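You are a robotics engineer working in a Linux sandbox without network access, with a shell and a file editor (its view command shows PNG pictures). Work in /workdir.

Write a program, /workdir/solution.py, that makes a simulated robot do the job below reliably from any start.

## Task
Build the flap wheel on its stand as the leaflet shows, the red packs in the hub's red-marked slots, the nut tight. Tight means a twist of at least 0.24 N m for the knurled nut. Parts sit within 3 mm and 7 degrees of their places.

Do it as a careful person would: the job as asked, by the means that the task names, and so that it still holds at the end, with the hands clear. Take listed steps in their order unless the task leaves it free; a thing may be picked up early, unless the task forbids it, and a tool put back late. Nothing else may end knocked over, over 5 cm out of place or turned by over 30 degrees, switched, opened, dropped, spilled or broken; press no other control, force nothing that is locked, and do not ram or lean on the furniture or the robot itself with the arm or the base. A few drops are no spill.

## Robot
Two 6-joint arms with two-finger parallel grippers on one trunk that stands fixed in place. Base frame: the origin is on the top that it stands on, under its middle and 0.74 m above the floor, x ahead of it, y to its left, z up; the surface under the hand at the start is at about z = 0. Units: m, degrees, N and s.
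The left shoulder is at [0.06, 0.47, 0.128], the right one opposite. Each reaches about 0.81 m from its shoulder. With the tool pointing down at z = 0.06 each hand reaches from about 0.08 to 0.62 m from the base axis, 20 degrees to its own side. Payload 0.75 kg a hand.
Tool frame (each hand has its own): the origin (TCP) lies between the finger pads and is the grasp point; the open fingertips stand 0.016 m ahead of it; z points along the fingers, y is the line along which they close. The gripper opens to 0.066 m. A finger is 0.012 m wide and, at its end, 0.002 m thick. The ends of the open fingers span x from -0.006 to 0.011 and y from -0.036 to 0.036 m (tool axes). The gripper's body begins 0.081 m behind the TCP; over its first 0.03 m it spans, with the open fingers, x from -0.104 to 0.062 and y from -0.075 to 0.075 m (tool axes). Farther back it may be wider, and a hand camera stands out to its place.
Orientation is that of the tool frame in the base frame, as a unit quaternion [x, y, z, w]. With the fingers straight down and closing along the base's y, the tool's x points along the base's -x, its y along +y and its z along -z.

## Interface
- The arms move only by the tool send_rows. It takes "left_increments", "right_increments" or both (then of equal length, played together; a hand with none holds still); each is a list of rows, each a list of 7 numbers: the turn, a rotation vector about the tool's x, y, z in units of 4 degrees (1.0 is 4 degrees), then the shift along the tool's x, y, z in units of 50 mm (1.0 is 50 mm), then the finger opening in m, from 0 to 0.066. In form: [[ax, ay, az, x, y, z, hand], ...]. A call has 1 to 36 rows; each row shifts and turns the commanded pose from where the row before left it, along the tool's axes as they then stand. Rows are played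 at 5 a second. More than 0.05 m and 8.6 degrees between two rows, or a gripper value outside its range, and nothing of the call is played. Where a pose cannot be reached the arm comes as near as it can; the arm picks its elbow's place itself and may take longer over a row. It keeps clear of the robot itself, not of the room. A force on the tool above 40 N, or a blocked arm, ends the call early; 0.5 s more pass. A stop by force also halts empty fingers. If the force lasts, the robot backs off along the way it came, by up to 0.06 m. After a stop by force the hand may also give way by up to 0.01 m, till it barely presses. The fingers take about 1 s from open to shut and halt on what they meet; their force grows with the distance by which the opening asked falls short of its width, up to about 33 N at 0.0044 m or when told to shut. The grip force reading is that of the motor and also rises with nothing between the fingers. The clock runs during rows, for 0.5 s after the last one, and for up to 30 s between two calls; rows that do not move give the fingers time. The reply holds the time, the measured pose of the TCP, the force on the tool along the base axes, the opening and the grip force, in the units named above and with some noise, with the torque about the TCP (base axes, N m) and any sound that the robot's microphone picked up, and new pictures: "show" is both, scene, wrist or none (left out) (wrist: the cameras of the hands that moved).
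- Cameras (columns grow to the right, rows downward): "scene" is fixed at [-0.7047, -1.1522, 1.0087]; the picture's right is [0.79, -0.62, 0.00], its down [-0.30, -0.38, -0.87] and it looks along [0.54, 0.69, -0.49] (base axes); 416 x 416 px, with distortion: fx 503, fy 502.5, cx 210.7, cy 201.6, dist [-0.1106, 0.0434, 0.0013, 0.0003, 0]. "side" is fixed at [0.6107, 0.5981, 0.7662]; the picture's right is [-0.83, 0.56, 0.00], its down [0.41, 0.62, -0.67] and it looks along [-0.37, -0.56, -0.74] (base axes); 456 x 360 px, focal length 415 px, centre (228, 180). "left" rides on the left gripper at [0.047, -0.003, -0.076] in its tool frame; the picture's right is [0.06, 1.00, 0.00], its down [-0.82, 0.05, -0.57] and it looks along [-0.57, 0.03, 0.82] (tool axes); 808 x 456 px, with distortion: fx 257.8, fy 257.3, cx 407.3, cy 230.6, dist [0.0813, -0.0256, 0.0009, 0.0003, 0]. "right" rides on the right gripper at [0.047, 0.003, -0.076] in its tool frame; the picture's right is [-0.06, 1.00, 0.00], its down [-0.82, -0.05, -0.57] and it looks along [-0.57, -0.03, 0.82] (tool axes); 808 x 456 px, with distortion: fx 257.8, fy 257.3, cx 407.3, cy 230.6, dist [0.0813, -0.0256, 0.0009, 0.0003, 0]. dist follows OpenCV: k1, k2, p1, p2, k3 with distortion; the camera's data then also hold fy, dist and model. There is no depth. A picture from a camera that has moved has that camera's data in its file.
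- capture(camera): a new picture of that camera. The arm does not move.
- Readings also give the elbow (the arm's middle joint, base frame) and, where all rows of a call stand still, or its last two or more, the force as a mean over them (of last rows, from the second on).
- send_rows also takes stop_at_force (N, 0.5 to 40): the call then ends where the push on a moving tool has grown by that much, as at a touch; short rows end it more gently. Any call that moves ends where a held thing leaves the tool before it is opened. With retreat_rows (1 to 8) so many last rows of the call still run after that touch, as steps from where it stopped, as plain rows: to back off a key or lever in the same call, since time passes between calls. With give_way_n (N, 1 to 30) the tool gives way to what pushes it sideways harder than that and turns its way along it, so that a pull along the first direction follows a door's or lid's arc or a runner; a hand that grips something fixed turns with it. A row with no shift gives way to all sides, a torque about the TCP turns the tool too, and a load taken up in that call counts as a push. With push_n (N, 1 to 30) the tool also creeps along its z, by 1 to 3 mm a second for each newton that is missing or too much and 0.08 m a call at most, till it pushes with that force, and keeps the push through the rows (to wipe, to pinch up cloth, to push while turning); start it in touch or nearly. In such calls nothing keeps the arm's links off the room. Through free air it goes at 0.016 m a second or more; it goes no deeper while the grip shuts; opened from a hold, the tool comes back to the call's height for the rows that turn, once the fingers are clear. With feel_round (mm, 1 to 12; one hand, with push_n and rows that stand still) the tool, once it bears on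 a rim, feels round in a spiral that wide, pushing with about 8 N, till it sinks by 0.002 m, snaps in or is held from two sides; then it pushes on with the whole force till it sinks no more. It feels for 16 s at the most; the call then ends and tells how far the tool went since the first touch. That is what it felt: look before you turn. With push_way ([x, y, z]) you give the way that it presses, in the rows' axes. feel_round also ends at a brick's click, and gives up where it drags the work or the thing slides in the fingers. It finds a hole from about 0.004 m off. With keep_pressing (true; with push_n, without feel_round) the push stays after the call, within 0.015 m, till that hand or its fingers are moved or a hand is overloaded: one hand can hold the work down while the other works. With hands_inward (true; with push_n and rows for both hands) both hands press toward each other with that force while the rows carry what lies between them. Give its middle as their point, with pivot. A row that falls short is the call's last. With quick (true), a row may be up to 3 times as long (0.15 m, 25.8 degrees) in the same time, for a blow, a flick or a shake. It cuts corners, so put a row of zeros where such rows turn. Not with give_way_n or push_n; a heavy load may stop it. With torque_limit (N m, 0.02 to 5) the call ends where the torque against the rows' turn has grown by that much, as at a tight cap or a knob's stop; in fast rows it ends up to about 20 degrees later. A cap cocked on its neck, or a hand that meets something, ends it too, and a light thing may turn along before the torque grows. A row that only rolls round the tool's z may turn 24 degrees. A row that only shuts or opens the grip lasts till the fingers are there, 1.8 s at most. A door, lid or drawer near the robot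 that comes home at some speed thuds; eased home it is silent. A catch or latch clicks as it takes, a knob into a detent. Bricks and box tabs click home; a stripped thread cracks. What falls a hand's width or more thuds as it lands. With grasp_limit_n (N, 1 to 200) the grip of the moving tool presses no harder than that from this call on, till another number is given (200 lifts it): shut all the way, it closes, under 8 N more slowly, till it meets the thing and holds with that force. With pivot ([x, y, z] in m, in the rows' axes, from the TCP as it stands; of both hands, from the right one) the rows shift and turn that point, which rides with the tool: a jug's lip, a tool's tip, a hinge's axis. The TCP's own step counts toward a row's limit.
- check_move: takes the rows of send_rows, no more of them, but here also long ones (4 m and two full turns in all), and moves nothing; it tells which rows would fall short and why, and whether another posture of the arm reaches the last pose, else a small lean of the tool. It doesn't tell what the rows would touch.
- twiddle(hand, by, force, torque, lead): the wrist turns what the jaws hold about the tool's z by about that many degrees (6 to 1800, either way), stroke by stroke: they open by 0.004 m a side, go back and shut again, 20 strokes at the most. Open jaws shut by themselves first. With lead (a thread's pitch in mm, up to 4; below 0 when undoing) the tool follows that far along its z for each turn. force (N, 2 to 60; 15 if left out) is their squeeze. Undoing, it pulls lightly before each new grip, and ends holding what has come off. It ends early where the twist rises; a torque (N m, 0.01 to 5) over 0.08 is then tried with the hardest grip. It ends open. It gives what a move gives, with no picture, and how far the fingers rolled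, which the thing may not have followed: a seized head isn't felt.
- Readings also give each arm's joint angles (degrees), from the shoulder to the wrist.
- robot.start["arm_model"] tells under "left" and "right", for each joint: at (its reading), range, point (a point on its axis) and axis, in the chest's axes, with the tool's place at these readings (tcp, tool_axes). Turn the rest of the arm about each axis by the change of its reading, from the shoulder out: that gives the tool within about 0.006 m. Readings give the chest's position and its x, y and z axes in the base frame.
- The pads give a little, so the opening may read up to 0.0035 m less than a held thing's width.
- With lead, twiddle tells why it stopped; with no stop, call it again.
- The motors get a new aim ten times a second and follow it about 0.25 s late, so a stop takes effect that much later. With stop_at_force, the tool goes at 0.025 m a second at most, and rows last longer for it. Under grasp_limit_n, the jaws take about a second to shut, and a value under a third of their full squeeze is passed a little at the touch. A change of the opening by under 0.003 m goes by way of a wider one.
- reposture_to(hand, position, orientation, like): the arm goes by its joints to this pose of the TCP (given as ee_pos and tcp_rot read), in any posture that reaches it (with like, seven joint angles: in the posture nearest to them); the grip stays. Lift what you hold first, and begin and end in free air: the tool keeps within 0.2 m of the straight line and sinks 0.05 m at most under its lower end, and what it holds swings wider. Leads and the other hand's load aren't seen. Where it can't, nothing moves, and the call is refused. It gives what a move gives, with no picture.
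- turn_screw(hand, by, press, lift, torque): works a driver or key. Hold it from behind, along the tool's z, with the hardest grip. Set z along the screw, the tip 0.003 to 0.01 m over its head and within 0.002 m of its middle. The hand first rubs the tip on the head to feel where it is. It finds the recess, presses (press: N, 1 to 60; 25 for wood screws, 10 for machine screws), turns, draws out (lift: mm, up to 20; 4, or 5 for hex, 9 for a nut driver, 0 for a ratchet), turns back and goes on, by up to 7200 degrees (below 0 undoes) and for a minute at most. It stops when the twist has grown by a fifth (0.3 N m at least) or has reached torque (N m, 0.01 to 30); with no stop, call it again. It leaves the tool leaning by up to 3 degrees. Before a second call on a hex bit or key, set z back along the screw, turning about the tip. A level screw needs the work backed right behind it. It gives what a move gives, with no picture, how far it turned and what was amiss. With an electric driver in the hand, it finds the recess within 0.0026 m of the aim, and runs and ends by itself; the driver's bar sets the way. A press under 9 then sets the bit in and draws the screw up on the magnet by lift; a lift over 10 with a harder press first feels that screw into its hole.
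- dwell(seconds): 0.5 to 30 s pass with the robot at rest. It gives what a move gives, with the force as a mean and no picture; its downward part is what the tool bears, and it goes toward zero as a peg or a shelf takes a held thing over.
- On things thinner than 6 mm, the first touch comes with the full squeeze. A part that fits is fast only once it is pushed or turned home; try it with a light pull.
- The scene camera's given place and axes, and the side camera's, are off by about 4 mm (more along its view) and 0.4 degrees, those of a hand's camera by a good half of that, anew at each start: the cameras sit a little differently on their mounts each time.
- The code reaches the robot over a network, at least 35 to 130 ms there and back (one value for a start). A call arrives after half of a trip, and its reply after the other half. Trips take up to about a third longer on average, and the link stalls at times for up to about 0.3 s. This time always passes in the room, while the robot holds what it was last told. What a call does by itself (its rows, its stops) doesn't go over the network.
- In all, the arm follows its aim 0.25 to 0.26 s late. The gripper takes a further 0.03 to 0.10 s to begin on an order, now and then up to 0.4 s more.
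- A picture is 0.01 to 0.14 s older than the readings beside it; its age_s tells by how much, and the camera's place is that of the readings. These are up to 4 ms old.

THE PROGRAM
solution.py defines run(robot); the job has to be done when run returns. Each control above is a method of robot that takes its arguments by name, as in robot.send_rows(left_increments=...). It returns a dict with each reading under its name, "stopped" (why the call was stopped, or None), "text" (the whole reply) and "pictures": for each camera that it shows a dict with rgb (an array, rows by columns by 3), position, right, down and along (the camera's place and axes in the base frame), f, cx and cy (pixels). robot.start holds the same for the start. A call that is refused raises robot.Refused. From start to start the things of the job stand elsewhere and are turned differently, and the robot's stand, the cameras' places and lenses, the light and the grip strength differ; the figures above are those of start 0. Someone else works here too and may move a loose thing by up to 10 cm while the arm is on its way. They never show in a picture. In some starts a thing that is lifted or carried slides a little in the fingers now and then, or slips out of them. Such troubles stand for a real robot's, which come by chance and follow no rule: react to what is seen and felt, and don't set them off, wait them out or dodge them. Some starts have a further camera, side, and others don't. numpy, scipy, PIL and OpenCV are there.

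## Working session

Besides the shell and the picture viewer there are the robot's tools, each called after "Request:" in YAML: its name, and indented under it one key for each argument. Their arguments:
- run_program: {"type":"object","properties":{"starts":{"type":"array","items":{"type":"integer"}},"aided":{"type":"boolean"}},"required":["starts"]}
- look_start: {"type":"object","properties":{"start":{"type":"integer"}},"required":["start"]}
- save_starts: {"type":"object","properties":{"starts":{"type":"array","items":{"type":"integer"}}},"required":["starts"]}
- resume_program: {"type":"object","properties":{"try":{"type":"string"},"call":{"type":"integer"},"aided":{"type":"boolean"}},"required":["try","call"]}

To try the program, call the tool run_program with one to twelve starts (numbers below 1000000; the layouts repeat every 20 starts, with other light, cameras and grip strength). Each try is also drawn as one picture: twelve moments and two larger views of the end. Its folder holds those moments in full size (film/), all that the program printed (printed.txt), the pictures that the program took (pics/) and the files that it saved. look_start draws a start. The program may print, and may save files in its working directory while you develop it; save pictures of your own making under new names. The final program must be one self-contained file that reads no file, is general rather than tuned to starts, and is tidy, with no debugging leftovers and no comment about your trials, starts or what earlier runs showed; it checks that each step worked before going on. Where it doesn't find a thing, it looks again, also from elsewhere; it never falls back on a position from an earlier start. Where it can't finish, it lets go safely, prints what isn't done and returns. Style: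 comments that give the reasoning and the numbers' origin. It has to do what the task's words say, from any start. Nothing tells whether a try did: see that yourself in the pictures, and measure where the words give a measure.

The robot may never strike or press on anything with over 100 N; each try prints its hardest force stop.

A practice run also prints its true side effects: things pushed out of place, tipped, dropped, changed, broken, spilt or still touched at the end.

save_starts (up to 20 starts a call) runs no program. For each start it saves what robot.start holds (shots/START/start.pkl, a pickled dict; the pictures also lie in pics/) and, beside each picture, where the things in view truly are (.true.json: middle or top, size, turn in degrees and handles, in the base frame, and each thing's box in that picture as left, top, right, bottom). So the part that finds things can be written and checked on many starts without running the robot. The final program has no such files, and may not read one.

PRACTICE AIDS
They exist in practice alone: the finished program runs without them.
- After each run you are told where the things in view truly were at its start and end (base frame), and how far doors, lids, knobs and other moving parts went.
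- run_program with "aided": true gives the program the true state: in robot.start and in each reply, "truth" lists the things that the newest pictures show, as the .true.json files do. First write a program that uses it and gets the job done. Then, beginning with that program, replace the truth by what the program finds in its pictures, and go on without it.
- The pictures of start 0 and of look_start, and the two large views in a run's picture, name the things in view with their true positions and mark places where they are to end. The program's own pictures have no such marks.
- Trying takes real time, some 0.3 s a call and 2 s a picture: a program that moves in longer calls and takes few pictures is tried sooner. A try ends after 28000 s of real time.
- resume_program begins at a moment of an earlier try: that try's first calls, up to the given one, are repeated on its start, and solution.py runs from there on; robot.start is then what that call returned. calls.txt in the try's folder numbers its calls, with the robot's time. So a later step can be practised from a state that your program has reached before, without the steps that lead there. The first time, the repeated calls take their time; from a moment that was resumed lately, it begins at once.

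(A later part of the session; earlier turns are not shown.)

View /workdir/v/a.png

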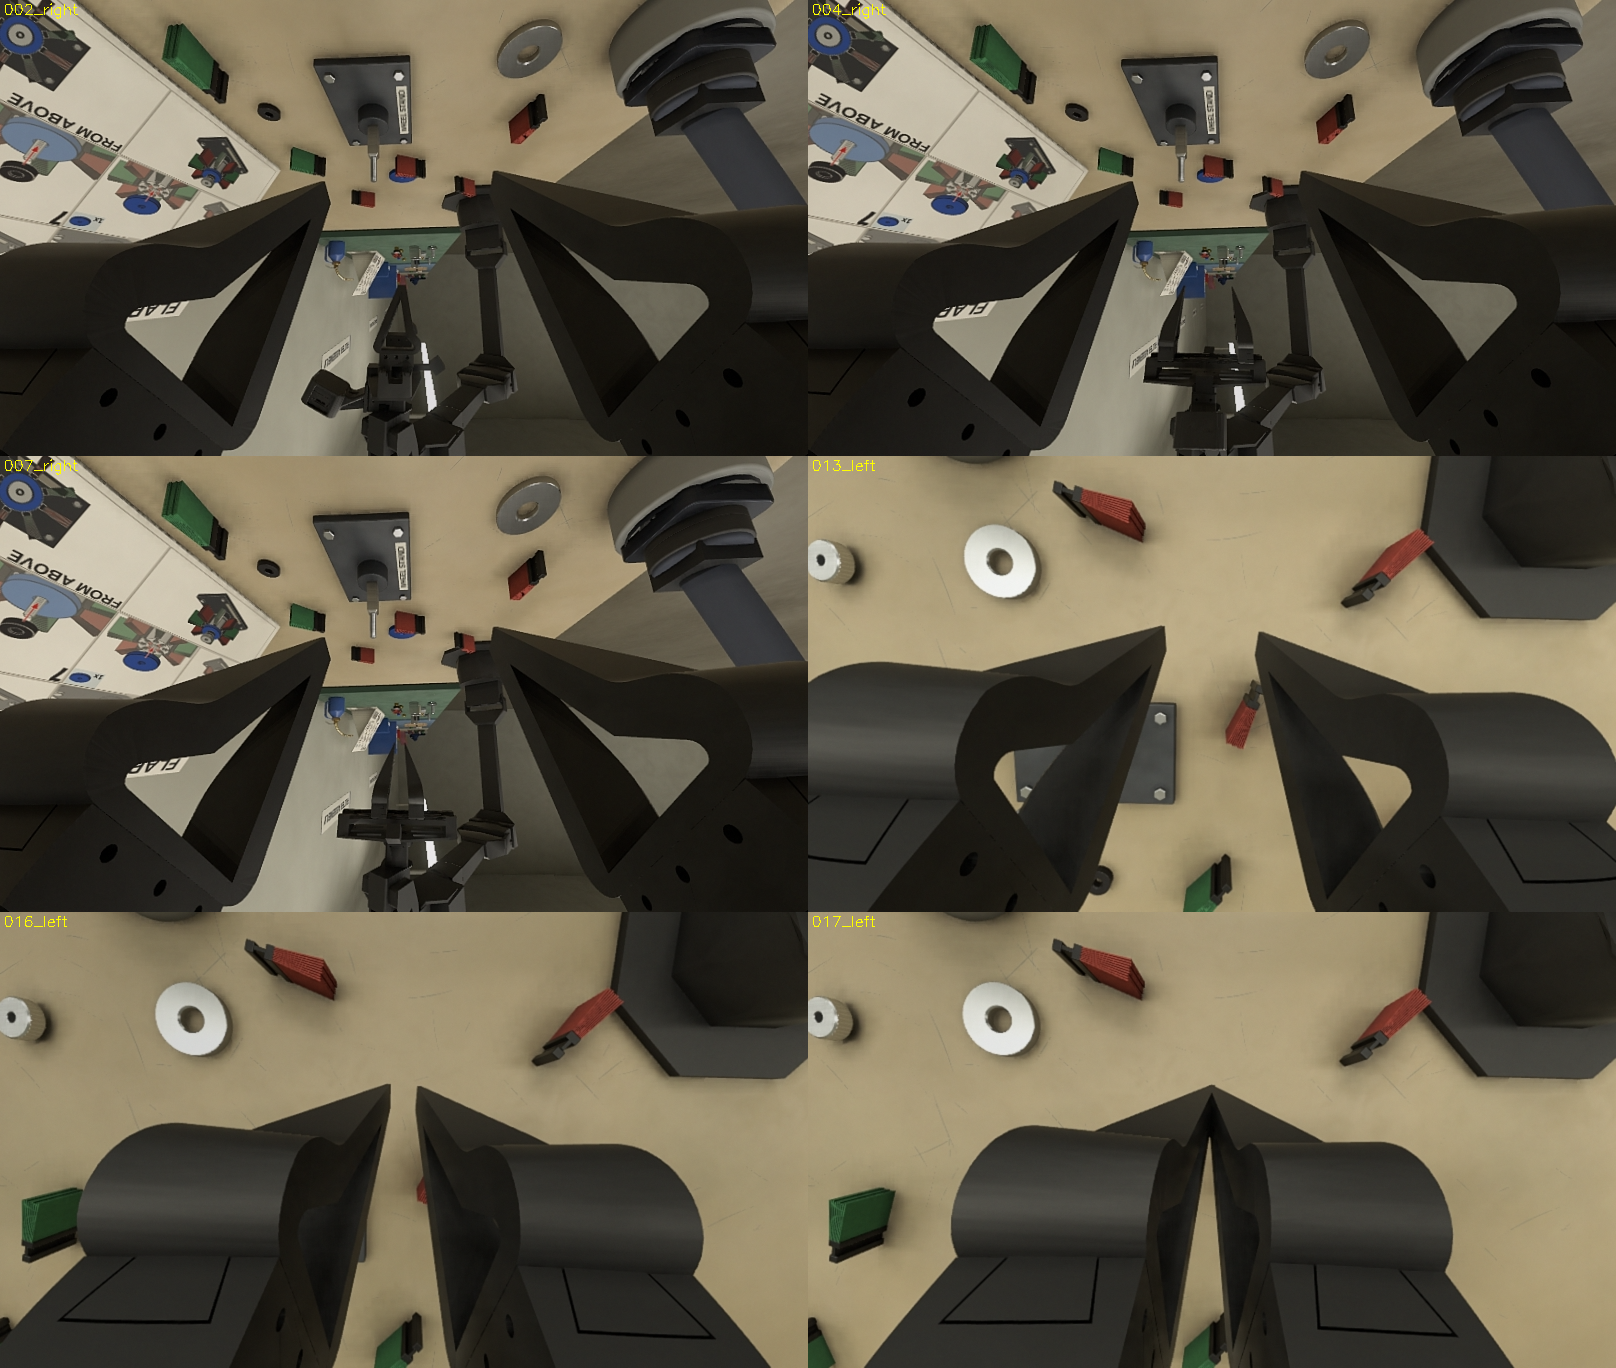

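```bash
cd /workdir; mkdir -p src; cat > src/a_geom.py <<'EOF'
import numpy as np
import cv2
from scipy.spatial.transform import Rotation

MM = 1e-3
DEG = np.pi / 180
HANDS = ("left", "right")
UP = np.array([0.0, 0.0, 1.0])


# ---------------------------------------------------------------- poses (4 x 4 matrices)

def pose(rot=None, pos=(0, 0, 0)):
    T = np.eye(4)
    if rot is not None:
        T[:3, :3] = rot
    T[:3, 3] = pos
    return T


def inv(T):
    return pose(T[:3, :3].T, -T[:3, :3].T @ T[:3, 3])


def turn(vec):
    return cv2.Rodrigues(np.array(vec, float))[0]


def turn_vec(R):
    return Rotation.from_matrix(R[:3, :3]).as_rotvec()


def shift(x, y, z):
    return pose(None, (x, y, z))


def spin(angle):
    return pose(turn((0, 0, angle)))


def nudge(v):
    """A small motion from six numbers: rotation vector, then shift."""
    return pose(turn(v[:3]), v[3:6])


def gap(A, B):
    """The six numbers that take A to B, in A's own axes."""
    D = inv(A) @ B
    return np.r_[turn_vec(D), D[:3, 3]]


def apply(T, P):
    return np.asarray(P, float) @ T[:3, :3].T + T[:3, 3]


def unit(v):
    v = np.asarray(v, float)
    return v / np.maximum(np.linalg.norm(v, axis=-1, keepdims=True), 1e-12)


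def wrap(angle, period=2 * np.pi):
    return (angle + period / 2) % period - period / 2


def heading(T):
    return np.arctan2(T[1, 0], T[0, 0])


def lean(T):
    """Angle between a frame's z axis and the vertical."""
    return np.arccos(np.clip(T[2, 2], -1, 1))


EOF
cat > src/b_shape.py <<'EOF'
# ---------------------------------------------------------------- edge models

ANY, DARK, LIGHT, RED, BLUE, GREEN = range(6)
# What lies on an edge's inner side, as a direction in RGB in which the colour must step.
CUES = np.array([[0, 0, 0], [-1, -1, -1], [1, 1, 1], [1.4, -1.1, -0.3], [-1.1, -0.3, 1.4], [-1.3, 1.3, 0]]) / 1.8


class Shape:
    """Points along a thing's edges, and the convex solids with which it hides what lies behind."""

    def __init__(self, spacing):
        self.spacing = spacing
        self.rows = []
        self.solids = []

    def edge(self, a, b, face, other, inward, cue=ANY, smooth=False, tag=0):
        """An edge shows if one of its two faces does; a smooth one only as an outline."""
        a, b = np.asarray(a, float), np.asarray(b, float)
        n = max(1, int(np.linalg.norm(b - a) / self.spacing + 0.37))
        for t in (np.arange(n) + 0.5) / n:
            self.rows.append(np.r_[a + t * (b - a), unit(b - a), face, other, inward, cue, smooth, tag])

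    def outline(self, points, z, cue=ANY, closed=True, face=UP, tag=0):
        """A figure on a level face; it runs anticlockwise round the side that the cue describes."""
        points = np.asarray(points, float)
        for a, b in list(zip(points, np.roll(points, -1, 0)))[:None if closed else -1]:
            inward = np.cross(UP, np.r_[unit(b - a), 0])
            self.edge(np.r_[a, z], np.r_[b, z], face, face, inward, cue, tag=tag)

    def solid(self, points, z0, z1):
        points = np.asarray(points, float)
        along = unit(np.roll(points, -1, 0) - points)
        out = np.c_[along[:, 1], -along[:, 0], np.zeros(len(points))]
        self.solids.append((np.vstack([out, UP, -UP]), np.r_[(out[:, :2] * points).sum(1), z1, -z0]))
        return out

    def prism(self, points, z0, z1, cue=ANY, smooth=False, rims=(True, True), sides=True, skip=(), tag=0):
        """An upright convex prism; the cue holds where an edge is part of its outline."""
        points = np.asarray(points, float)
        out = self.solid(points, z0, z1)
        for i, (a, b) in enumerate(zip(points, np.roll(points, -1, 0))):
            for drawn, z, cap in zip(rims, (z0, z1), (-UP, UP)):
                if drawn and i not in skip:
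                    self.edge(np.r_[a, z], np.r_[b, z], cap, out[i], -cap - out[i], cue, tag=tag)
            if sides:
                self.edge(np.r_[a, z0], np.r_[a, z1], out[i - 1], out[i], -out[i - 1] - out[i], cue, smooth, tag)

    def done(self):
        rows = np.array(self.rows)
        self.P, self.along, self.face, self.other, self.inward = (rows[:, i:i + 3] for i in range(0, 15, 3))
        self.cue, self.smooth, self.tag = rows[:, 15].astype(int), rows[:, 16] > 0, rows[:, 17].astype(int)
        return self

    def hides(self, P, eye, margin):
        """Which of the points P are hidden from the eye by the solids, grown by the margin."""
        hidden = np.zeros(len(P), bool)
        for A, b in self.solids:
            height = P @ A.T - (b + margin)
            rate = (eye - P) @ A.T
            rate[np.abs(rate) < 1e-12] = 1e-12
            t = -height / rate
            enter = np.where(rate < 0, t, 0).max(1)
            leave = np.where(rate > 0, t, 1).min(1)
            hidden |= np.maximum(enter, 0) < np.minimum(leave, 1)
        return hidden


def ring(radius, n=48, centre=(0, 0), phase=0.0):
    """A regular polygon whose sides' middles lie on the circle."""
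    a = phase + (np.arange(n) + 0.5) * 2 * np.pi / n
    return np.c_[np.cos(a), np.sin(a)] * radius / np.cos(np.pi / n) + centre


def box(x0, x1, y0, y1):
    return np.array([[x0, y0], [x1, y0], [x1, y1], [x0, y1]], float)


def turned(points, angle):
    return np.asarray(points) @ turn((0, 0, angle))[:2, :2].T


EOF
cat > src/c_view.py <<'EOF'
# ---------------------------------------------------------------- pictures

class View:
    """One picture of a hand's camera."""

    def __init__(self, picture):
        self.rgb = np.ascontiguousarray(picture["rgb"])
        self.soft = cv2.GaussianBlur(self.rgb.astype(np.float32), (0, 0), 0.6)
        self.f = np.array([picture["f"], picture.get("fy", picture["f"])])
        self.c = np.array([picture["cx"], picture["cy"]])
        self.dist = np.array(picture.get("dist", np.zeros(5)), float)
        self.size = np.array(self.rgb.shape[1::-1])
        self.blocked = np.zeros(self.rgb.shape[:2], bool)

    def project(self, P):
        z = np.maximum(P[..., 2], 1e-3)
        x, y = P[..., 0] / z, P[..., 1] / z
        k1, k2, p1, p2, k3 = self.dist
        r2 = np.minimum(x * x + y * y, 3.2)  # the lens polynomial folds back beyond the picture's corners
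        k = 1 + r2 * (k1 + r2 * (k2 + r2 * k3))
        u = x * k + 2 * p1 * x * y + p2 * (r2 + 2 * x * x)
        v = y * k + p1 * (r2 + 2 * y * y) + 2 * p2 * x * y
        return np.stack([u, v], -1) * self.f + self.c

    def rays(self, uv):
        uv = np.asarray(uv, float)
        ray = np.concatenate([(uv - self.c) / self.f, np.ones(uv.shape[:-1] + (1,))], -1)
        for _ in range(8):
            ray[..., :2] += 0.9 * (uv - self.project(ray)) / self.f
        return ray

    def free(self, uv, border=3):
        """Which pixels lie in the picture and are not covered by the fingers."""
        inside = ((uv > border) & (uv < self.size - 1 - border)).all(-1)
        px = np.clip(np.rint(uv), 0, self.size - 1).astype(int)
        return inside & ~self.blocked[px[..., 1], px[..., 0]]

    def colours(self, uv, image=None):
        uv = np.asarray(uv, np.float32)
        grid = uv.reshape(len(uv), -1, 2)
        got = cv2.remap(self.soft if image is None else image, grid[..., 0], grid[..., 1], cv2.INTER_CUBIC,
                        borderMode=cv2.BORDER_REPLICATE)
        return got.reshape(uv.shape[:-1] + got.shape[2:])


class Edges:
    """The edge points of a shape that a view can see, with the shape at T in the camera's frame."""

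    def __init__(self, view, shape, T, others=(), tags=None):
        eye = inv(T)[:3, 3]
        sight = unit(eye - shape.P)
        a, b = (shape.face * sight).sum(1), (shape.other * sight).sum(1)
        rim = a * b < 0
        keep = np.where(shape.smooth, rim, np.maximum(a, b) > 0.02)
        keep &= np.abs((shape.along * sight).sum(1)) < 0.995
        if tags is not None:
            keep &= np.isin(shape.tag, tags)
        Pc = apply(T, shape.P)
        keep &= (Pc[:, 2] > 0.02) & view.free(view.project(Pc))
        index = np.flatnonzero(keep)
        index = index[~shape.hides(shape.P[index], eye, -0.15 * MM)]
        for other, To in others:
            back = inv(To)
            index = index[~other.hides(apply(back, Pc[index]), back[:3, 3], 0.4 * MM)]
        self.view, self.index = view, index
        self.P, self.along, self.inward = shape.P[index], shape.along[index], shape.inward[index]
        self.tag = shape.tag[index]
        flat = (shape.face[index] * shape.other[index]).sum(1) > 0.999
        self.cue = np.where(rim[index] | flat, shape.cue[index], ANY)

    def __len__(self):
        return len(self.index)

    def layout(self, T):
        """Pixel places, and the unit normals that point to the edges' inner side."""
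        def at(P):
            return self.view.project(apply(T, P))
        uv = at(self.P)
        along = unit(at(self.P + 1e-4 * self.along) - uv)
        normal = np.c_[-along[:, 1], along[:, 0]]
        side = ((at(self.P + 1e-4 * self.inward) - uv) * normal).sum(1)
        return uv, normal * np.where(side < 0, -1, 1)[:, None]

    def profile(self, T, reach):
        """Edge strength along each normal, every half pixel."""
        uv, normal = self.layout(T)
        along = np.c_[normal[:, 1], -normal[:, 0]]
        steps = np.arange(-2 * reach - 2, 2 * reach + 3) / 2
        grid = uv[:, None, None] + steps[None, :, None, None] * normal[:, None, None] \
            + np.array([-1.0, 0, 1.0])[None, None, :, None] * along[:, None, None]
        colour = self.view.colours(grid).mean(2)
        slope = colour[:, 2:] - colour[:, :-2]
        signed = np.einsum("nsc,nc->ns", slope, CUES[self.cue])
        size = np.where(self.cue[:, None] == ANY, np.linalg.norm(slope, axis=2), np.maximum(signed, 0))
        # Steps count relative to the brightness, so that black on black shows as well as grey on white.
        return uv, normal, steps[1:-1], size, 25 + colour[:, 1:-1].mean(2)

    def match(self, T, reach):
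        """Looks along each normal for the likeliest edge; keeps it as a line in the picture."""
        if not len(self):
            self.normal, self.offset, self.weight = np.zeros((0, 2)), np.zeros(0), np.zeros(0)
            return self
        uv, self.normal, steps, size, level = self.profile(T, reach)
        peak = (size[:, 1:-1] >= size[:, :-2]) & (size[:, 1:-1] > size[:, 2:])
        contrast = (size / level)[:, 1:-1]
        worth = np.where(peak, contrast / (contrast + 0.12) * np.exp(-0.5 * (steps[1:-1] / (0.75 * reach)) ** 2), 0)
        rows, best = np.arange(len(uv)), worth.argmax(1)
        lo, mid, hi = (size[rows, best + k] for k in range(3))
        found = steps[best + 1] + np.clip(0.25 * (lo - hi) / np.minimum(lo - 2 * mid + hi, -1e-6), -0.25, 0.25)
        strength = np.where(worth[rows, best] > 0, contrast[rows, best], 0)
        self.weight = strength ** 2 / (strength ** 2 + 0.07 ** 2)
        self.offset = (uv * self.normal).sum(1) + found
        return self

    def misses(self, T):
        return (self.view.project(apply(T, self.P)) * self.normal).sum(1) - self.offset

    def support(self, T, tolerance=0.7):
        """For each point, how well an edge of the picture bears it out (0 to 1)."""
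        return self.weight * np.exp(-0.5 * (self.misses(T) / tolerance) ** 2)


EOF
cat > dev/lib.py <<'EOF'
import glob,pickle,json,sys,os
for _f in sorted(glob.glob('/workdir/src/*.py')): exec(compile(open(_f).read(),_f,'exec'))
np.set_printoptions(precision=4, suppress=True, linewidth=170)
def campose(p):
    R=np.c_[p['right'],p['down'],p['along']]; U,_,Vt=np.linalg.svd(R); return pose(U@Vt,p['position'])
def toolpose(r,h): return pose(Rotation.from_quat(r[h+'_tcp_rot']).as_matrix(),r[h+'_ee_pos'])
def draw(view,items,box=None,sc=3,gain=1.0):
    x0,y0,x1,y1=box or (0,0,*view.size)
    im=view.rgb[y0:y1,x0:x1,::-1]
    if gain!=1: im=(255*(im/255.)**(1/gain)).astype(np.uint8)
    im=cv2.resize(im,None,fx=sc,fy=sc,interpolation=cv2.INTER_CUBIC)
    for e,T in items:
        if not len(e): continue
        uv=view.project(apply(T,e.P)); s=e.support(T) if hasattr(e,'weight') else np.ones(len(uv))
        for p,k in zip(uv,s):
            q=((p-(x0,y0)+.5)*sc-.5)*16
            cv2.circle(im,tuple(int(v) for v in q),int(16*(1 if sc>1.5 else .6)),(0,255,0) if k>.4 else (255,0,255),-1,cv2.LINE_AA,4)
    return im
def tile(ims,cols,out='/workdir/v/a.png'):
    H=max(i.shape[0] for i in ims);W=max(i.shape[1] for i in ims)
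    ims=[cv2.copyMakeBorder(i,0,H-i.shape[0],0,W-i.shape[1],0) for i in ims]
    while len(ims)%cols: ims.append(np.zeros_like(ims[0]))
    cv2.imwrite(out,np.vstack([np.hstack(ims[i:i+cols]) for i in range(0,len(ims),cols)]))
EOF
cat > dev/fing.py <<'EOF'
exec(open('/workdir/dev/lib.py').read())
log=pickle.load(open('/workdir/runs/003_start0/log.pkl','rb'))
ims=[]
for i in (9,12):
    v=View(log[i][2]['pictures']['left']); 
    ims.append(draw(v,[],(200,150,610,330),3,2.0))
v=View(log[4][2]['pictures']['right']) ; v2=View(log[2][2]['pictures']['right'])
ims.append(np.hstack([draw(v2,[],(290,270,470,456),3,2.0),draw(v,[],(320,270,500,456),3,2.0)]))
tile(ims,1)
for h,i in (('left',9),('right',2)):
    print(inv(toolpose(log[i][2],h))@campose(log[i][2]['pictures'][h]))
EOF
python3 dev/fing.py
```

```text
[[ 0.059  -0.8178 -0.5725  0.047 ]
 [ 0.9983  0.0491  0.0327 -0.0022]
 [ 0.0014 -0.5734  0.8193 -0.0756]
 [ 0.      0.      0.      1.    ]]
[[-0.0607 -0.8168 -0.5737  0.0463]
 [ 0.9982 -0.0496 -0.0351  0.003 ]
 [ 0.0003 -0.5747  0.8183 -0.076 ]
 [ 0.      0.      0.      1.    ]]
```

View /workdir/v/a.png

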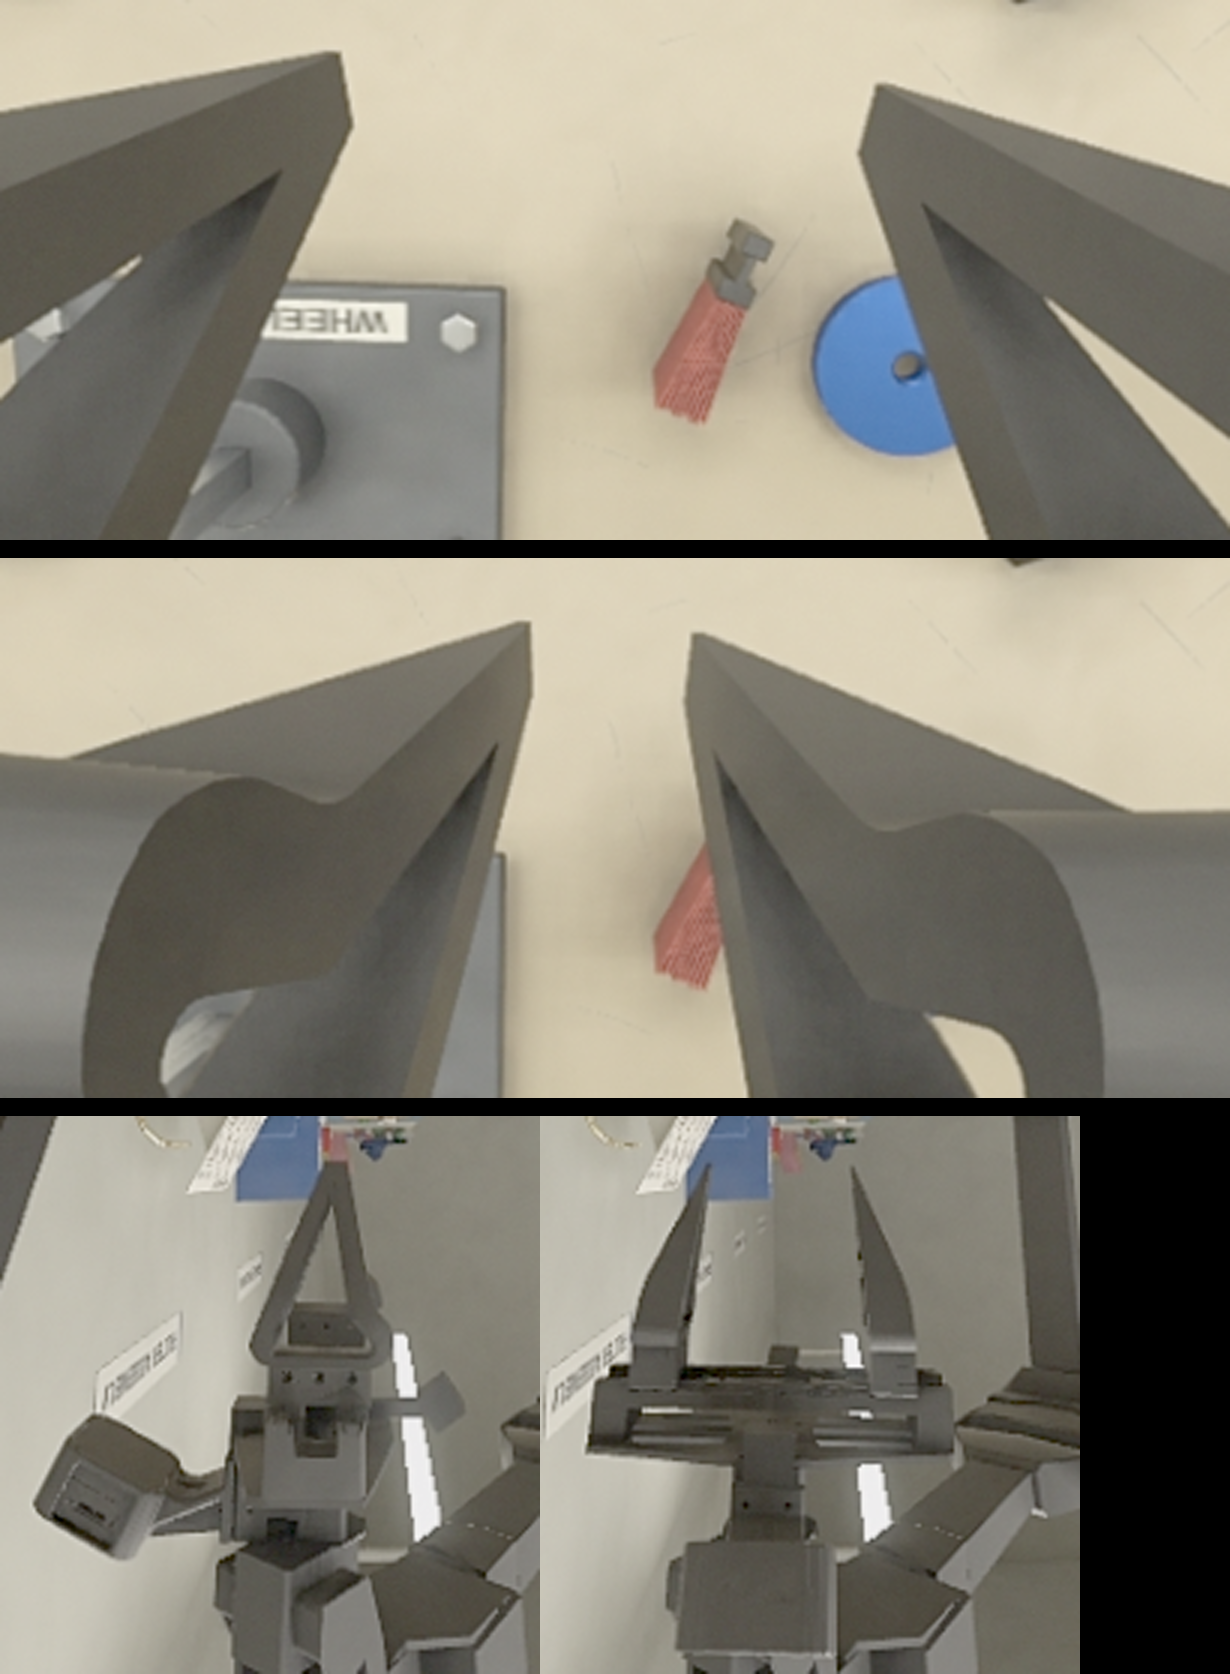

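```bash
cd /workdir; cat > dev/fing.py <<'EOF'
exec(open('/workdir/dev/lib.py').read())
from scipy.optimize import least_squares
from scipy.sparse import lil_matrix
log=pickle.load(open('/workdir/runs/003_start0/log.pkl','rb'))
obs=[];Ts={'left':[], 'right':[]}
for s in range(20):
    d=pickle.load(open(f'/workdir/shots/{s}/start.pkl','rb'))
    for k,h in enumerate(HANDS):
        Ts[h].append(inv(toolpose(d,h))@campose(d['pictures'][h]))
        obs.append((View(d['pictures'][h]),d[h+'_gripper_width'],2*s+k,h))
for i in (9,10,11,12,13): obs.append((View(log[i][2]['pictures']['left']),log[i][2]['left_gripper_width'],0,'left'))
M={}
for h in HANDS:
    M[h]=pose(Rotation.from_matrix([T[:3,:3] for T in Ts[h]]).mean().as_matrix(),np.mean([T[:3,3] for T in Ts[h]],0)); print(h,M[h],np.std([T[:3,3] for T in Ts[h]],0), np.std([gap(M[h],T)[:3] for T in Ts[h]],0)/DEG)
# hand triangulation for the initial guess
v=obs[40][0]
def tri(l,r,w):
    a,b=v.rays(np.array([l,r])/3+(199.67,149.67)); return a,b
def tri2(p66,p20):
    a,b=v.rays(np.array([p66,p20])/3+(199.67,149.67)); T=M['left']; a=T[:3,:3]@a; b=T[:3,:3]@b
    t=np.linalg.lstsq(np.c_[a,-b],np.array([0,0.023,0]),rcond=None)[0]; p=T[:3,3]+t[0]*a; return (p-(0,0.03295,0))*1e3
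print('A',tri2((878,85),(692,75)),'B',tri2((859,153),(685,145)),'win',tri2((921,203),(713,192)))
def fingers(p,w):
    s=Shape(1.0)
    ax,az,bx,bz,cx,cy,ox,oy,ty,gy,oz=p*MM
    for sg in (-1,1):
        m=np.array([1,sg,1]); o=np.array([0,w/2+gy,0])
        A=np.array([ax,0,az]);B=np.array([bx,0,bz]);C=np.array([cx,cy,-0.03]);O=np.array([ox,oy,-0.025]);A2=np.array([ax,ty,oz])
        for a,b,n,inw in ((A,B,5,(0,1,-1)),(B,C,24,(1,1,0)),(A2,O,24,(-1,-1,0))):
            for t in np.linspace(0.08,0.95,n) if n>5 else np.linspace(.2,.8,n):
                s.rows.append(np.r_[(a+t*(b-a)+o)*m,unit((b-a)*m),-UP,-UP,np.array(inw)*m,DARK,0,0])
    return s.done()
p=np.array([5,16,-4,16,-20,1.5,15,14,1.5,0,16.])
X=np.zeros((40,6))
def camT(x,h): return inv(M[h]@nudge(x))
import itertools
for it,reach in enumerate((14,10,7,4,3,2,2)):
    E=[]
    for v,w,c,h in obs:
        T=camT(X[c],h); E.append(Edges(v,fingers(p,w),T).match(T,reach))
    def res(z):
        q=z[:11];Xs=z[11:].reshape(40,6);out=[]; cache={}
        for (v,w,c,h),e in zip(obs,E):
            if w not in cache: cache[w]=fingers(q,w).P
            e.P=cache[w][e.index]; out.append(e.misses(camT(Xs[c],h))*e.weight/0.3)
        out.append((Xs/np.array([.25*DEG]*3+[2.4*MM,2.4*MM,5*MM])).ravel()); out.append((q-p)/20); out.append([(q[10]-q[1])*5])
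        return np.concatenate(out)
    n=sum(map(len,E)); S=lil_matrix((n+240+12,251)); S[:n,:11]=1; i=0
    for (v,w,c,h),e in zip(obs,E): S[i:i+len(e),11+6*c:17+6*c]=1; i+=len(e)
    for k in range(240): S[n+k,11+k]=1
    S[n+240:,:11]=1
    r=least_squares(res,np.r_[p,X.ravel()],jac_sparsity=S,loss='soft_l1',f_scale=2,x_scale=np.r_[np.ones(11),np.tile([.005]*3+[.001]*3,40)],max_nfev=25)
    p=r.x[:11];X=r.x[11:].reshape(40,6); print(p,np.median(np.abs(r.fun[:n]))*.3)
print(X.mean(0)/([DEG]*3+[MM]*3),X.std(0)/([DEG]*3+[MM]*3)); print(X[:4]/([DEG]*3+[MM]*3))
tile([draw(obs[i][0],[(E[i],camT(X[obs[i][2]],obs[i][3]))],(100,140,710,400),1.3) for i in (0,1,7,44)],2)
EOF
time python3 dev/fing.py
```

```text
left [[ 0.0605 -0.817  -0.5735  0.0469]
 [ 0.9982  0.0493  0.0352 -0.0029]
 [-0.0004 -0.5746  0.8185 -0.0751]
 [ 0.      0.      0.      1.    ]] [0.0006 0.0006 0.0002] [0.078  0.0505 0.0625]
right [[-0.0605 -0.8168 -0.5737  0.047 ]
 [ 0.9982 -0.0498 -0.0345  0.0028]
 [-0.0004 -0.5747  0.8183 -0.0769]
 [ 0.      0.      0.      1.    ]] [0.0004 0.0004 0.0002] [0.0576 0.049  0.0613]
A [ 9.3831 -2.0463 15.0316] B [-0.5423 -1.7637 15.8774] win [ 2.927  -0.2171 -1.9162]
[ 10.7594  32.3625  -3.3219  31.2781 -22.349    1.5084  15.7998  21.1599   6.0155   0.2796   9.8844] 0.3658257645208433
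[ 12.8096  28.6484  -5.9144  28.0538 -20.5014   1.7676  16.2238  12.7557  16.1347   0.316  -17.075 ] 0.2025412404916578
[-13.3085  15.5649  -4.0244  14.5196 -16.4238   2.3408  13.8728  17.9929  42.8865   0.0932  34.6427] 0.13727931960076592
[ 12.3521  10.2262  -3.4037  10.7673 -16.1147   2.9521  13.9898  21.634   16.4093   0.4654 -15.0061] 0.08516160582231401
[  6.8187  12.3263  -1.3304  13.3837 -17.3462   4.4195  14.2265  24.7334   8.9278   0.024   12.3247] 0.06674258753791569
[  8.4342  13.5626  -1.3147  13.8673 -17.2382   4.3552  16.1429  19.0975   2.6756  -0.0249  13.5099] 0.061997631669079255
[  8.2408  14.1877  -1.447   14.1789 -17.5148   4.409   16.2129  18.7992   2.5504  -0.0192  14.194 ] 0.06323235610839331
[-0.4538  0.3053  0.0098 -0.1979 -0.1296 -1.2669] [1.7255 2.2513 0.3846 4.4127 2.8242 3.5812]
[[ 0.1872  0.0593  0.0527  1.7968  2.0736 -0.9606]
 [ 0.0168 -0.1406  0.0849 -0.2481  0.7515 -5.2189]
 [ 0.058   0.2332  0.1055  1.3722  3.195  -8.3217]
 [-0.0627 -0.1931 -0.2667 -0.5477 -2.7832  5.2151]]
real	1m16.301s
user	1m15.718s
sys	0m0.380s
```

View /workdir/v/a.png

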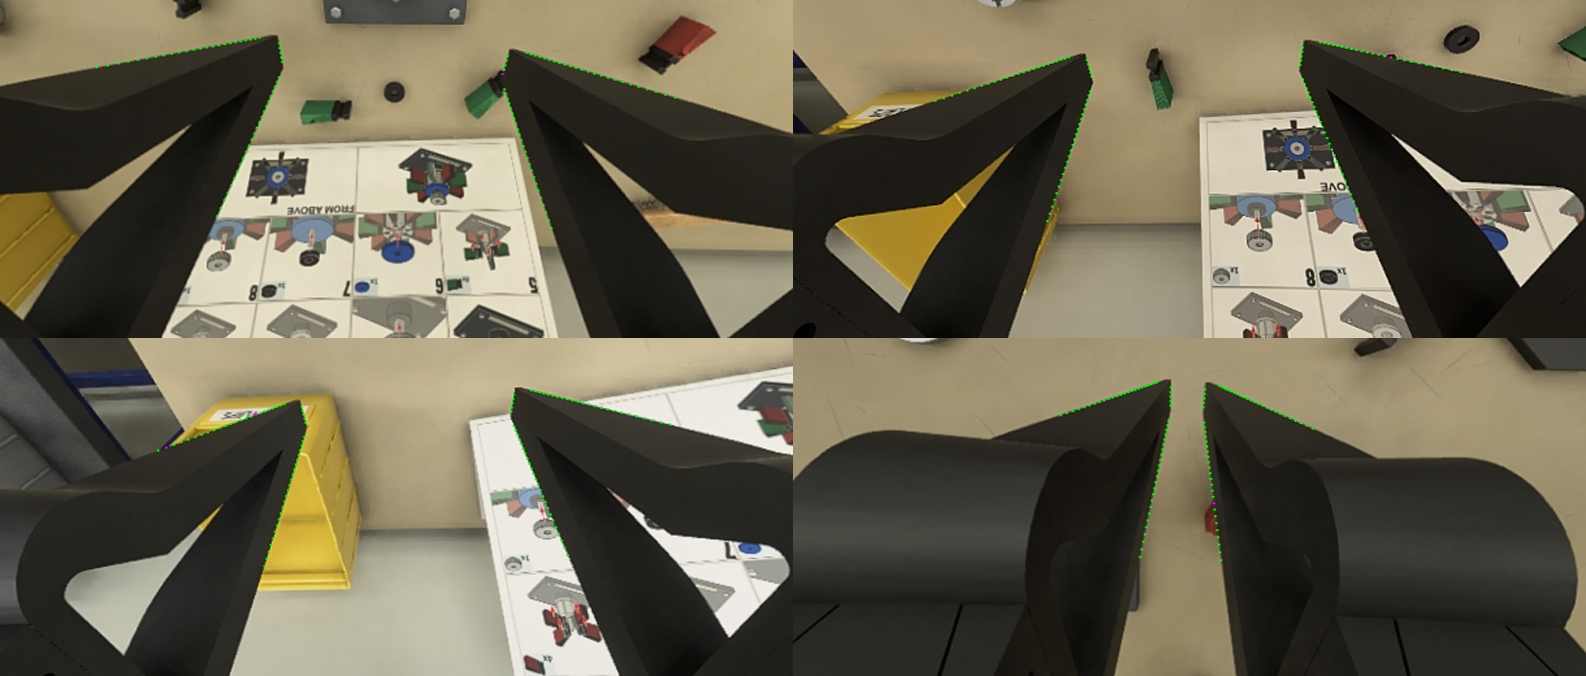

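```bash
cd /workdir; cat > src/d_fit.py <<'EOF'
# ---------------------------------------------------------------- fitting shapes to pictures

def slopes(view, blur):
    """Colour gradients relative to the brightness, kept per view and blur."""
    kept = view.__dict__.setdefault("kept", {})
    if blur not in kept:
        soft = cv2.GaussianBlur(view.soft, (0, 0), blur)
        scale = (blur / 8 / (25 + soft.mean(2)))[..., None]
        kept[blur] = np.stack([cv2.Sobel(soft, -1, 1, 0) * scale, cv2.Sobel(soft, -1, 0, 1) * scale], 2)
    return kept[blur]


def scan(edges, T, shifts, blur=1.5):
    """How well the picture bears out the edges, for each of many shifts in the camera's frame."""
    if len(edges) < 8:
        return np.zeros(len(shifts))
    view = edges.view
    some = np.unique(np.linspace(0, len(edges) - 1, 140).astype(int))
    normal, cue = edges.layout(T)[1][some].astype(np.float32), edges.cue[some]
    uv = view.project((apply(T, edges.P[some])[None] + np.asarray(shifts)[:, None]).astype(np.float32))
    px = np.clip(np.rint(uv), 0, view.size - 1).astype(int)
    slope = slopes(view, blur)[px[..., 1], px[..., 0]]
    across = slope[:, :, 0] * normal[:, :1] + slope[:, :, 1] * normal[:, 1:]
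    lengthwise = slope[:, :, 0] * normal[:, 1:] - slope[:, :, 1] * normal[:, :1]
    size = np.where(cue == ANY, np.linalg.norm(across, axis=2), (across * CUES[cue]).sum(2))
    size = np.maximum(size - np.linalg.norm(lengthwise, axis=2), 0)
    return np.where(view.free(uv), size / (size + 0.08), 0.15).mean(1)


def lattice(*axes):
    """All points of a grid; each axis is given as (half width, step)."""
    lines = [np.arange(-int(half / step + 1e-6), int(half / step + 1e-6) + 1) * step for half, step in axes]
    return np.stack(np.meshgrid(*lines, indexing="ij"), -1).reshape(-1, len(lines))


class Fit:
    """Least squares of edge points and a prior over some unknowns x.

    scene(x) lists (view, shape, pose in the camera's frame); shapes of one view hide each other.
    """

    def __init__(self, scene, sigma, reaches=(5, 3, 2, 1.5), x=None, hidden=None, tags=None):
        sigma = np.asarray(sigma, float)
        x = np.zeros(len(sigma)) if x is None else np.array(x, float)
        self.cov = np.diag(sigma ** 2)
        for reach in reaches:
            items = scene(x)
            blockers = items + (hidden(x) if hidden else [])
            self.edges = [Edges(view, shape, T, [(s, To) for v, s, To in blockers if v is view and To is not T],
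                                (tags or {}).get(shape)).match(T, reach) for view, shape, T in items]
            weight = np.concatenate([e.weight for e in self.edges])
            if not len(weight):
                break
            miss = self.misses(scene(x))
            J = np.array([(self.misses(scene(x + d)) - miss) * 100 for d in np.diag(sigma / 100)]).T
            step = np.zeros(len(x))
            for scale in np.array([0.8, 0.5, 0.35, 0.25, 0.25]) * reach:
                # Neighbouring points err together, so each counts as if it were 0.8 px off.
                w = weight / (1 + ((miss + J @ step) / scale) ** 2) ** 2 / 0.8 ** 2
                normal = J.T @ (J * w[:, None]) + np.eye(len(x))
                step = -np.linalg.solve(normal, J.T @ (w * miss) + x / sigma)
            x = x + step * sigma
            self.cov = np.linalg.inv(normal) * np.outer(sigma, sigma)
        self.x, self.items = x, scene(x)
        self.poses = [T for _, _, T in self.items]
        self.support = [e.support(T) for e, T in zip(self.edges, self.poses)]
        self.quality = [s.sum() / (len(s) + 4) for s in self.support]

    def misses(self, items):
        return np.concatenate([e.misses(T) for e, (_, _, T) in zip(self.edges, items)])


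EOF
cat > dev/fing2.py <<'EOF'
exec(open('/workdir/dev/fing.py').read().split('X=np.zeros')[0])
p=np.array([8.24,14.19,-1.45,14.18,-17.5,4.41,16.2,18.8,2.55,0,14.19])
Xs=[];Q=[]
for v,w,c,h in obs:
    sh=fingers(p,w); T=inv(M[h]); e=Edges(v,sh,T)
    g=lattice((9*MM,1.5*MM),(9*MM,1.5*MM),(18*MM,2*MM)); sc=scan(e,T,g,2.5); d=g[sc.argmax()]
    f=Fit(lambda x:[(v,sh,inv(nudge(x))@T)],[.25*DEG]*3+[2.4*MM,2.4*MM,5*MM],(8,5,3,2,1.5),np.r_[0,0,0,-d])
    Xs.append(f.x/([DEG]*3+[MM]*3));Q.append(f.quality[0])
Xs=np.array(Xs);print(np.round(Q,2));print(Xs[:40].mean(0),Xs[:40].std(0));print(Xs[:40:2].mean(0),Xs[1:40:2].mean(0));print(Xs[[0,40,41,42,43,44]]); print(np.sqrt(np.diag(f.cov))/([DEG]*3+[MM]*3))
EOF
time python3 dev/fing2.py | tail -16
```

```text
right [[-0.0605 -0.8168 -0.5737  0.047 ]
 [ 0.9982 -0.0498 -0.0345  0.0028]
 [-0.0004 -0.5747  0.8183 -0.0769]
 [ 0.      0.      0.      1.    ]] [0.0004 0.0004 0.0002] [0.0576 0.049  0.0613]
A [ 9.3831 -2.0463 15.0316] B [-0.5423 -1.7637 15.8774] win [ 2.927  -0.2171 -1.9162]
[0.94 0.93 0.91 0.94 0.95 0.91 0.93 0.93 0.93 0.91 0.9  0.95 0.94 0.92 0.91 0.91 0.9  0.93 0.94 0.93 0.95 0.93 0.95 0.89 0.89 0.93 0.95 0.9  0.87 0.93 0.9  0.86 0.95
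 0.94 0.91 0.81 0.94 0.95 0.91 0.92 0.93 0.91 0.94 0.92 0.92]
[ 0.0411  0.009  -0.0112  0.2314  0.9067 -1.3659] [0.0796 0.0843 0.1315 1.402  1.5852 3.1762]
[ 0.0489  0.0728  0.0196  0.3502  1.7462 -2.0439] [ 0.0332 -0.0548 -0.042   0.1126  0.0672 -0.6879]
[[ 0.0373  0.0631  0.0456  1.76    1.8871 -0.9284]
 [ 0.0408  0.0879  0.0555  1.7206  1.9328 -1.116 ]
 [ 0.0834  0.1092  0.0404  1.7017  2.0193 -1.2876]
 [ 0.1095  0.1294  0.0124  1.6727  1.9937 -1.0813]
 [ 0.1391  0.1222  0.0015  1.7095  2.0385 -1.1274]
 [ 0.1445  0.0928 -0.0076  1.7551  1.9853 -0.9358]]
[0.1741 0.2191 0.1415 0.354  0.3815 1.1943]
real	0m5.280s
user	0m4.550s
sys	0m0.864s
```

```bash
cd /workdir; cat > dev/shapes0.py <<'EOF'
D=dict(px=50,py=75,ph=8, bx=38,by=63,br=5,bh=12, lx0=-44,lx1=-31,ly=45, bossr=18,bossz=30, sq=6.2,sqz=72,sqt=4.5,sqz2=75,studr=4,studz=112,tipr=3,tipz=114,
 hr=27.5,hh=36,hs=6.8,c0=14.6,c1=22.4,cw=4.4,nw=2.2,m0=8.2,m1=13.6,mw=3.6,
 r0=-28.5,r1=-22.5,rw=3.5,kw=1.5,k0=-15.5,k1=-9.5,cl=4.5,pkh=35,f1=27.5,fw0=4,fw1=7,
 fr=29,fh=8,fi=9.8,fi2=10.5,cr=29,ch=8,ci=4.5,ci2=5.3,sr=13,sh=8,si=4.5,nr=16,nh=17,ni=4.8,no=17)
def mk(D):
    d=type('o',(),{k:v*MM for k,v in D.items()}); S={}
    def seg(s,pts,z,n,cue=ANY,closed=True):
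        for a,b in list(zip(pts,np.roll(pts,-1,0)))[:None if closed else -1]:
            s.spacing=np.linalg.norm(b-a)/n; s.outline([a,b],z,cue,False)
    class Sh(Shape):
        n=8
        def edge(self,a,b,*k,**kw):
            self.spacing=np.linalg.norm(np.subtract(b,a))/(self.n if abs(a[2]-b[2])<1e-9 else self.nv); Shape.edge(self,a,b,*k,**kw)
    s=Sh(1); s.n=30;s.nv=3; s.prism(box(-d.px,d.px,-d.py,d.py),0,d.ph,DARK,rims=(True,True))
    s.n=10; s.outline(box(d.lx0,d.lx1,-d.ly,d.ly),d.ph,LIGHT)
    for a in (-1,1):
        for b in (-1,1):
            s.n=2; s.prism(ring(d.br,6,(a*d.bx,b*d.by)),d.ph,d.bh,LIGHT,rims=(False,True),sides=False)
    s.n=1;s.nv=6; s.prism(ring(d.bossr),d.ph,d.bossz,smooth=True)
    s.n=4;s.nv=12; s.prism(box(-d.sq,d.sq,-d.sq,d.sq),d.bossz,d.sqz)
    s.n=1;s.nv=12; s.prism(ring(d.studr,24),d.sqz,d.studz,smooth=True,rims=(False,False))
    s.prism(ring(d.tipr,12),d.studz,d.tipz,sides=False,rims=(False,True))
    S['stand']=s.done()
    s=Sh(1); s.n=1;s.nv=10; s.prism(ring(d.hr,64),0,d.hh,smooth=True,skip=[i for i in range(64) if i%8==7])
    s.n=5; s.outline(box(-d.hs,d.hs,-d.hs,d.hs),d.hh)
    s.n=3
    for k in range(8):
        e=np.sqrt(d.hr**2-d.nw**2)
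        s.outline(turned([(e,d.nw),(d.c1,d.nw),(d.c1,d.cw),(d.c0,d.cw),(d.c0,-d.cw),(d.c1,-d.cw),(d.c1,-d.nw),(e,-d.nw)],k*np.pi/4),d.hh,closed=False)
        if k%2==0: s.outline(turned(box(d.m0,d.m1,-d.mw,d.mw),k*np.pi/4),d.hh,RED)
    S['hub']=s.done()
    for nm,cue in (('red',RED),('green',GREEN)):
        s=Sh(1); s.n=4;s.nv=12
        s.prism(box(d.r0,d.r1,-d.rw,d.rw),0,d.pkh,DARK); s.prism(box(d.r1,d.k0,-d.kw,d.kw),0,d.pkh,DARK,skip=(1,3),sides=False)
        s.prism(box(d.k0,d.k1,-d.cl,d.cl),0,d.pkh,DARK); s.n=12
        s.prism([(d.k1,-d.fw0),(d.f1,-d.fw1),(d.f1,d.fw1),(d.k1,d.fw0)],0,d.pkh,cue,skip=(3,))
        S[nm]=s.done()
    for nm,(r,h,i,cue) in dict(flange=(d.fr,d.fh,d.fi,ANY),cover=(d.cr,d.ch,d.ci,BLUE),spacer=(d.sr,d.sh,d.si,DARK),nut=(d.nr,d.nh,d.ni,ANY)).items():
        s=Sh(1); s.n=1;s.nv=3; s.prism(ring(r),0,h,cue,smooth=True); s.outline(ring(i,24),h); S[nm]=s.done()
    return S
NAME={'steel flange':'flange','slotted hub':'hub','red flap pack':'red','green flap pack':'green','blue cover plate':'cover','black spacer':'spacer','knurled nut':'nut'}
def truth(s):
    th={}
    for f in glob.glob(f'/workdir/shots/{s}/pics/*.true.json'):
        for t in json.load(open(f))['things']:
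            if t['name'] in NAME: th[(t['name'],tuple(t['centre']))]=(NAME[t['name']],shift(t['centre'][0],t['centre'][1],0)@spin(t['yaw']*DEG))
    return [th[k] for k in sorted(th)]
def fingers(w):
    s=Shape(2*MM)
    for sg in (-1,1):
        m=np.array([1,sg,1]); o=np.array([0,w/2,0])
        A,B,C,O,A2=np.array([(8.24,0,16),(-1.45,0,16),(-17.5,4.41,-28.2),(16.2,18.8,-23.2),(8.24,2.55,16)])*MM
        for a,b,n,inw in ((A,B,5,(0,1,-1)),(B,C,24,(1,1,0)),(A2,O,24,(-1,-1,0))):
            for t in np.linspace(0.08,0.95,n) if n>5 else np.linspace(.2,.8,n):
                s.rows.append(np.r_[(a+t*(b-a)+o)*m,unit((b-a)*m),-UP,-UP,np.array(inw)*m,DARK,0,0])
    return s.done()
def darkmask(v):
    m=(v.soft.max(2)<62).astype(np.uint8); m[:150]=0
    m=cv2.morphologyEx(m,cv2.MORPH_OPEN,np.ones((9,9)))
    n,l=cv2.connectedComponents(m); keep=np.isin(l,[k for k in (l[440,20],l[440,790]) if k])
    v.blocked=cv2.dilate(keep.astype(np.uint8),np.ones((13,13)))>0
EOF
cat > dev/bund.py <<'EOF'
exec(open('/workdir/dev/lib.py').read()); exec(open('/workdir/dev/shapes0.py').read())
log=pickle.load(open('/workdir/runs/002_start0/log.pkl','rb'))
S=mk(D); objs=truth(0)
V=[]
for i,(n,k,r) in enumerate(log):
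    for h in HANDS:
        if h in r.get('pictures',{}):
            v=View(r['pictures'][h]); darkmask(v); V.append((i,h,v,campose(r['pictures'][h])))
ims=[]
for i,h,v,C in V[:5]:
    ims.append(draw(v,[(Edges(v,S[n],inv(C)@T),inv(C)@T) for n,T in objs+[('stand',shift(.272,.07,0))]],None,1))
tile(ims[1:5],2)
EOF
python3 dev/bund.py
```

```text
(no output)
```

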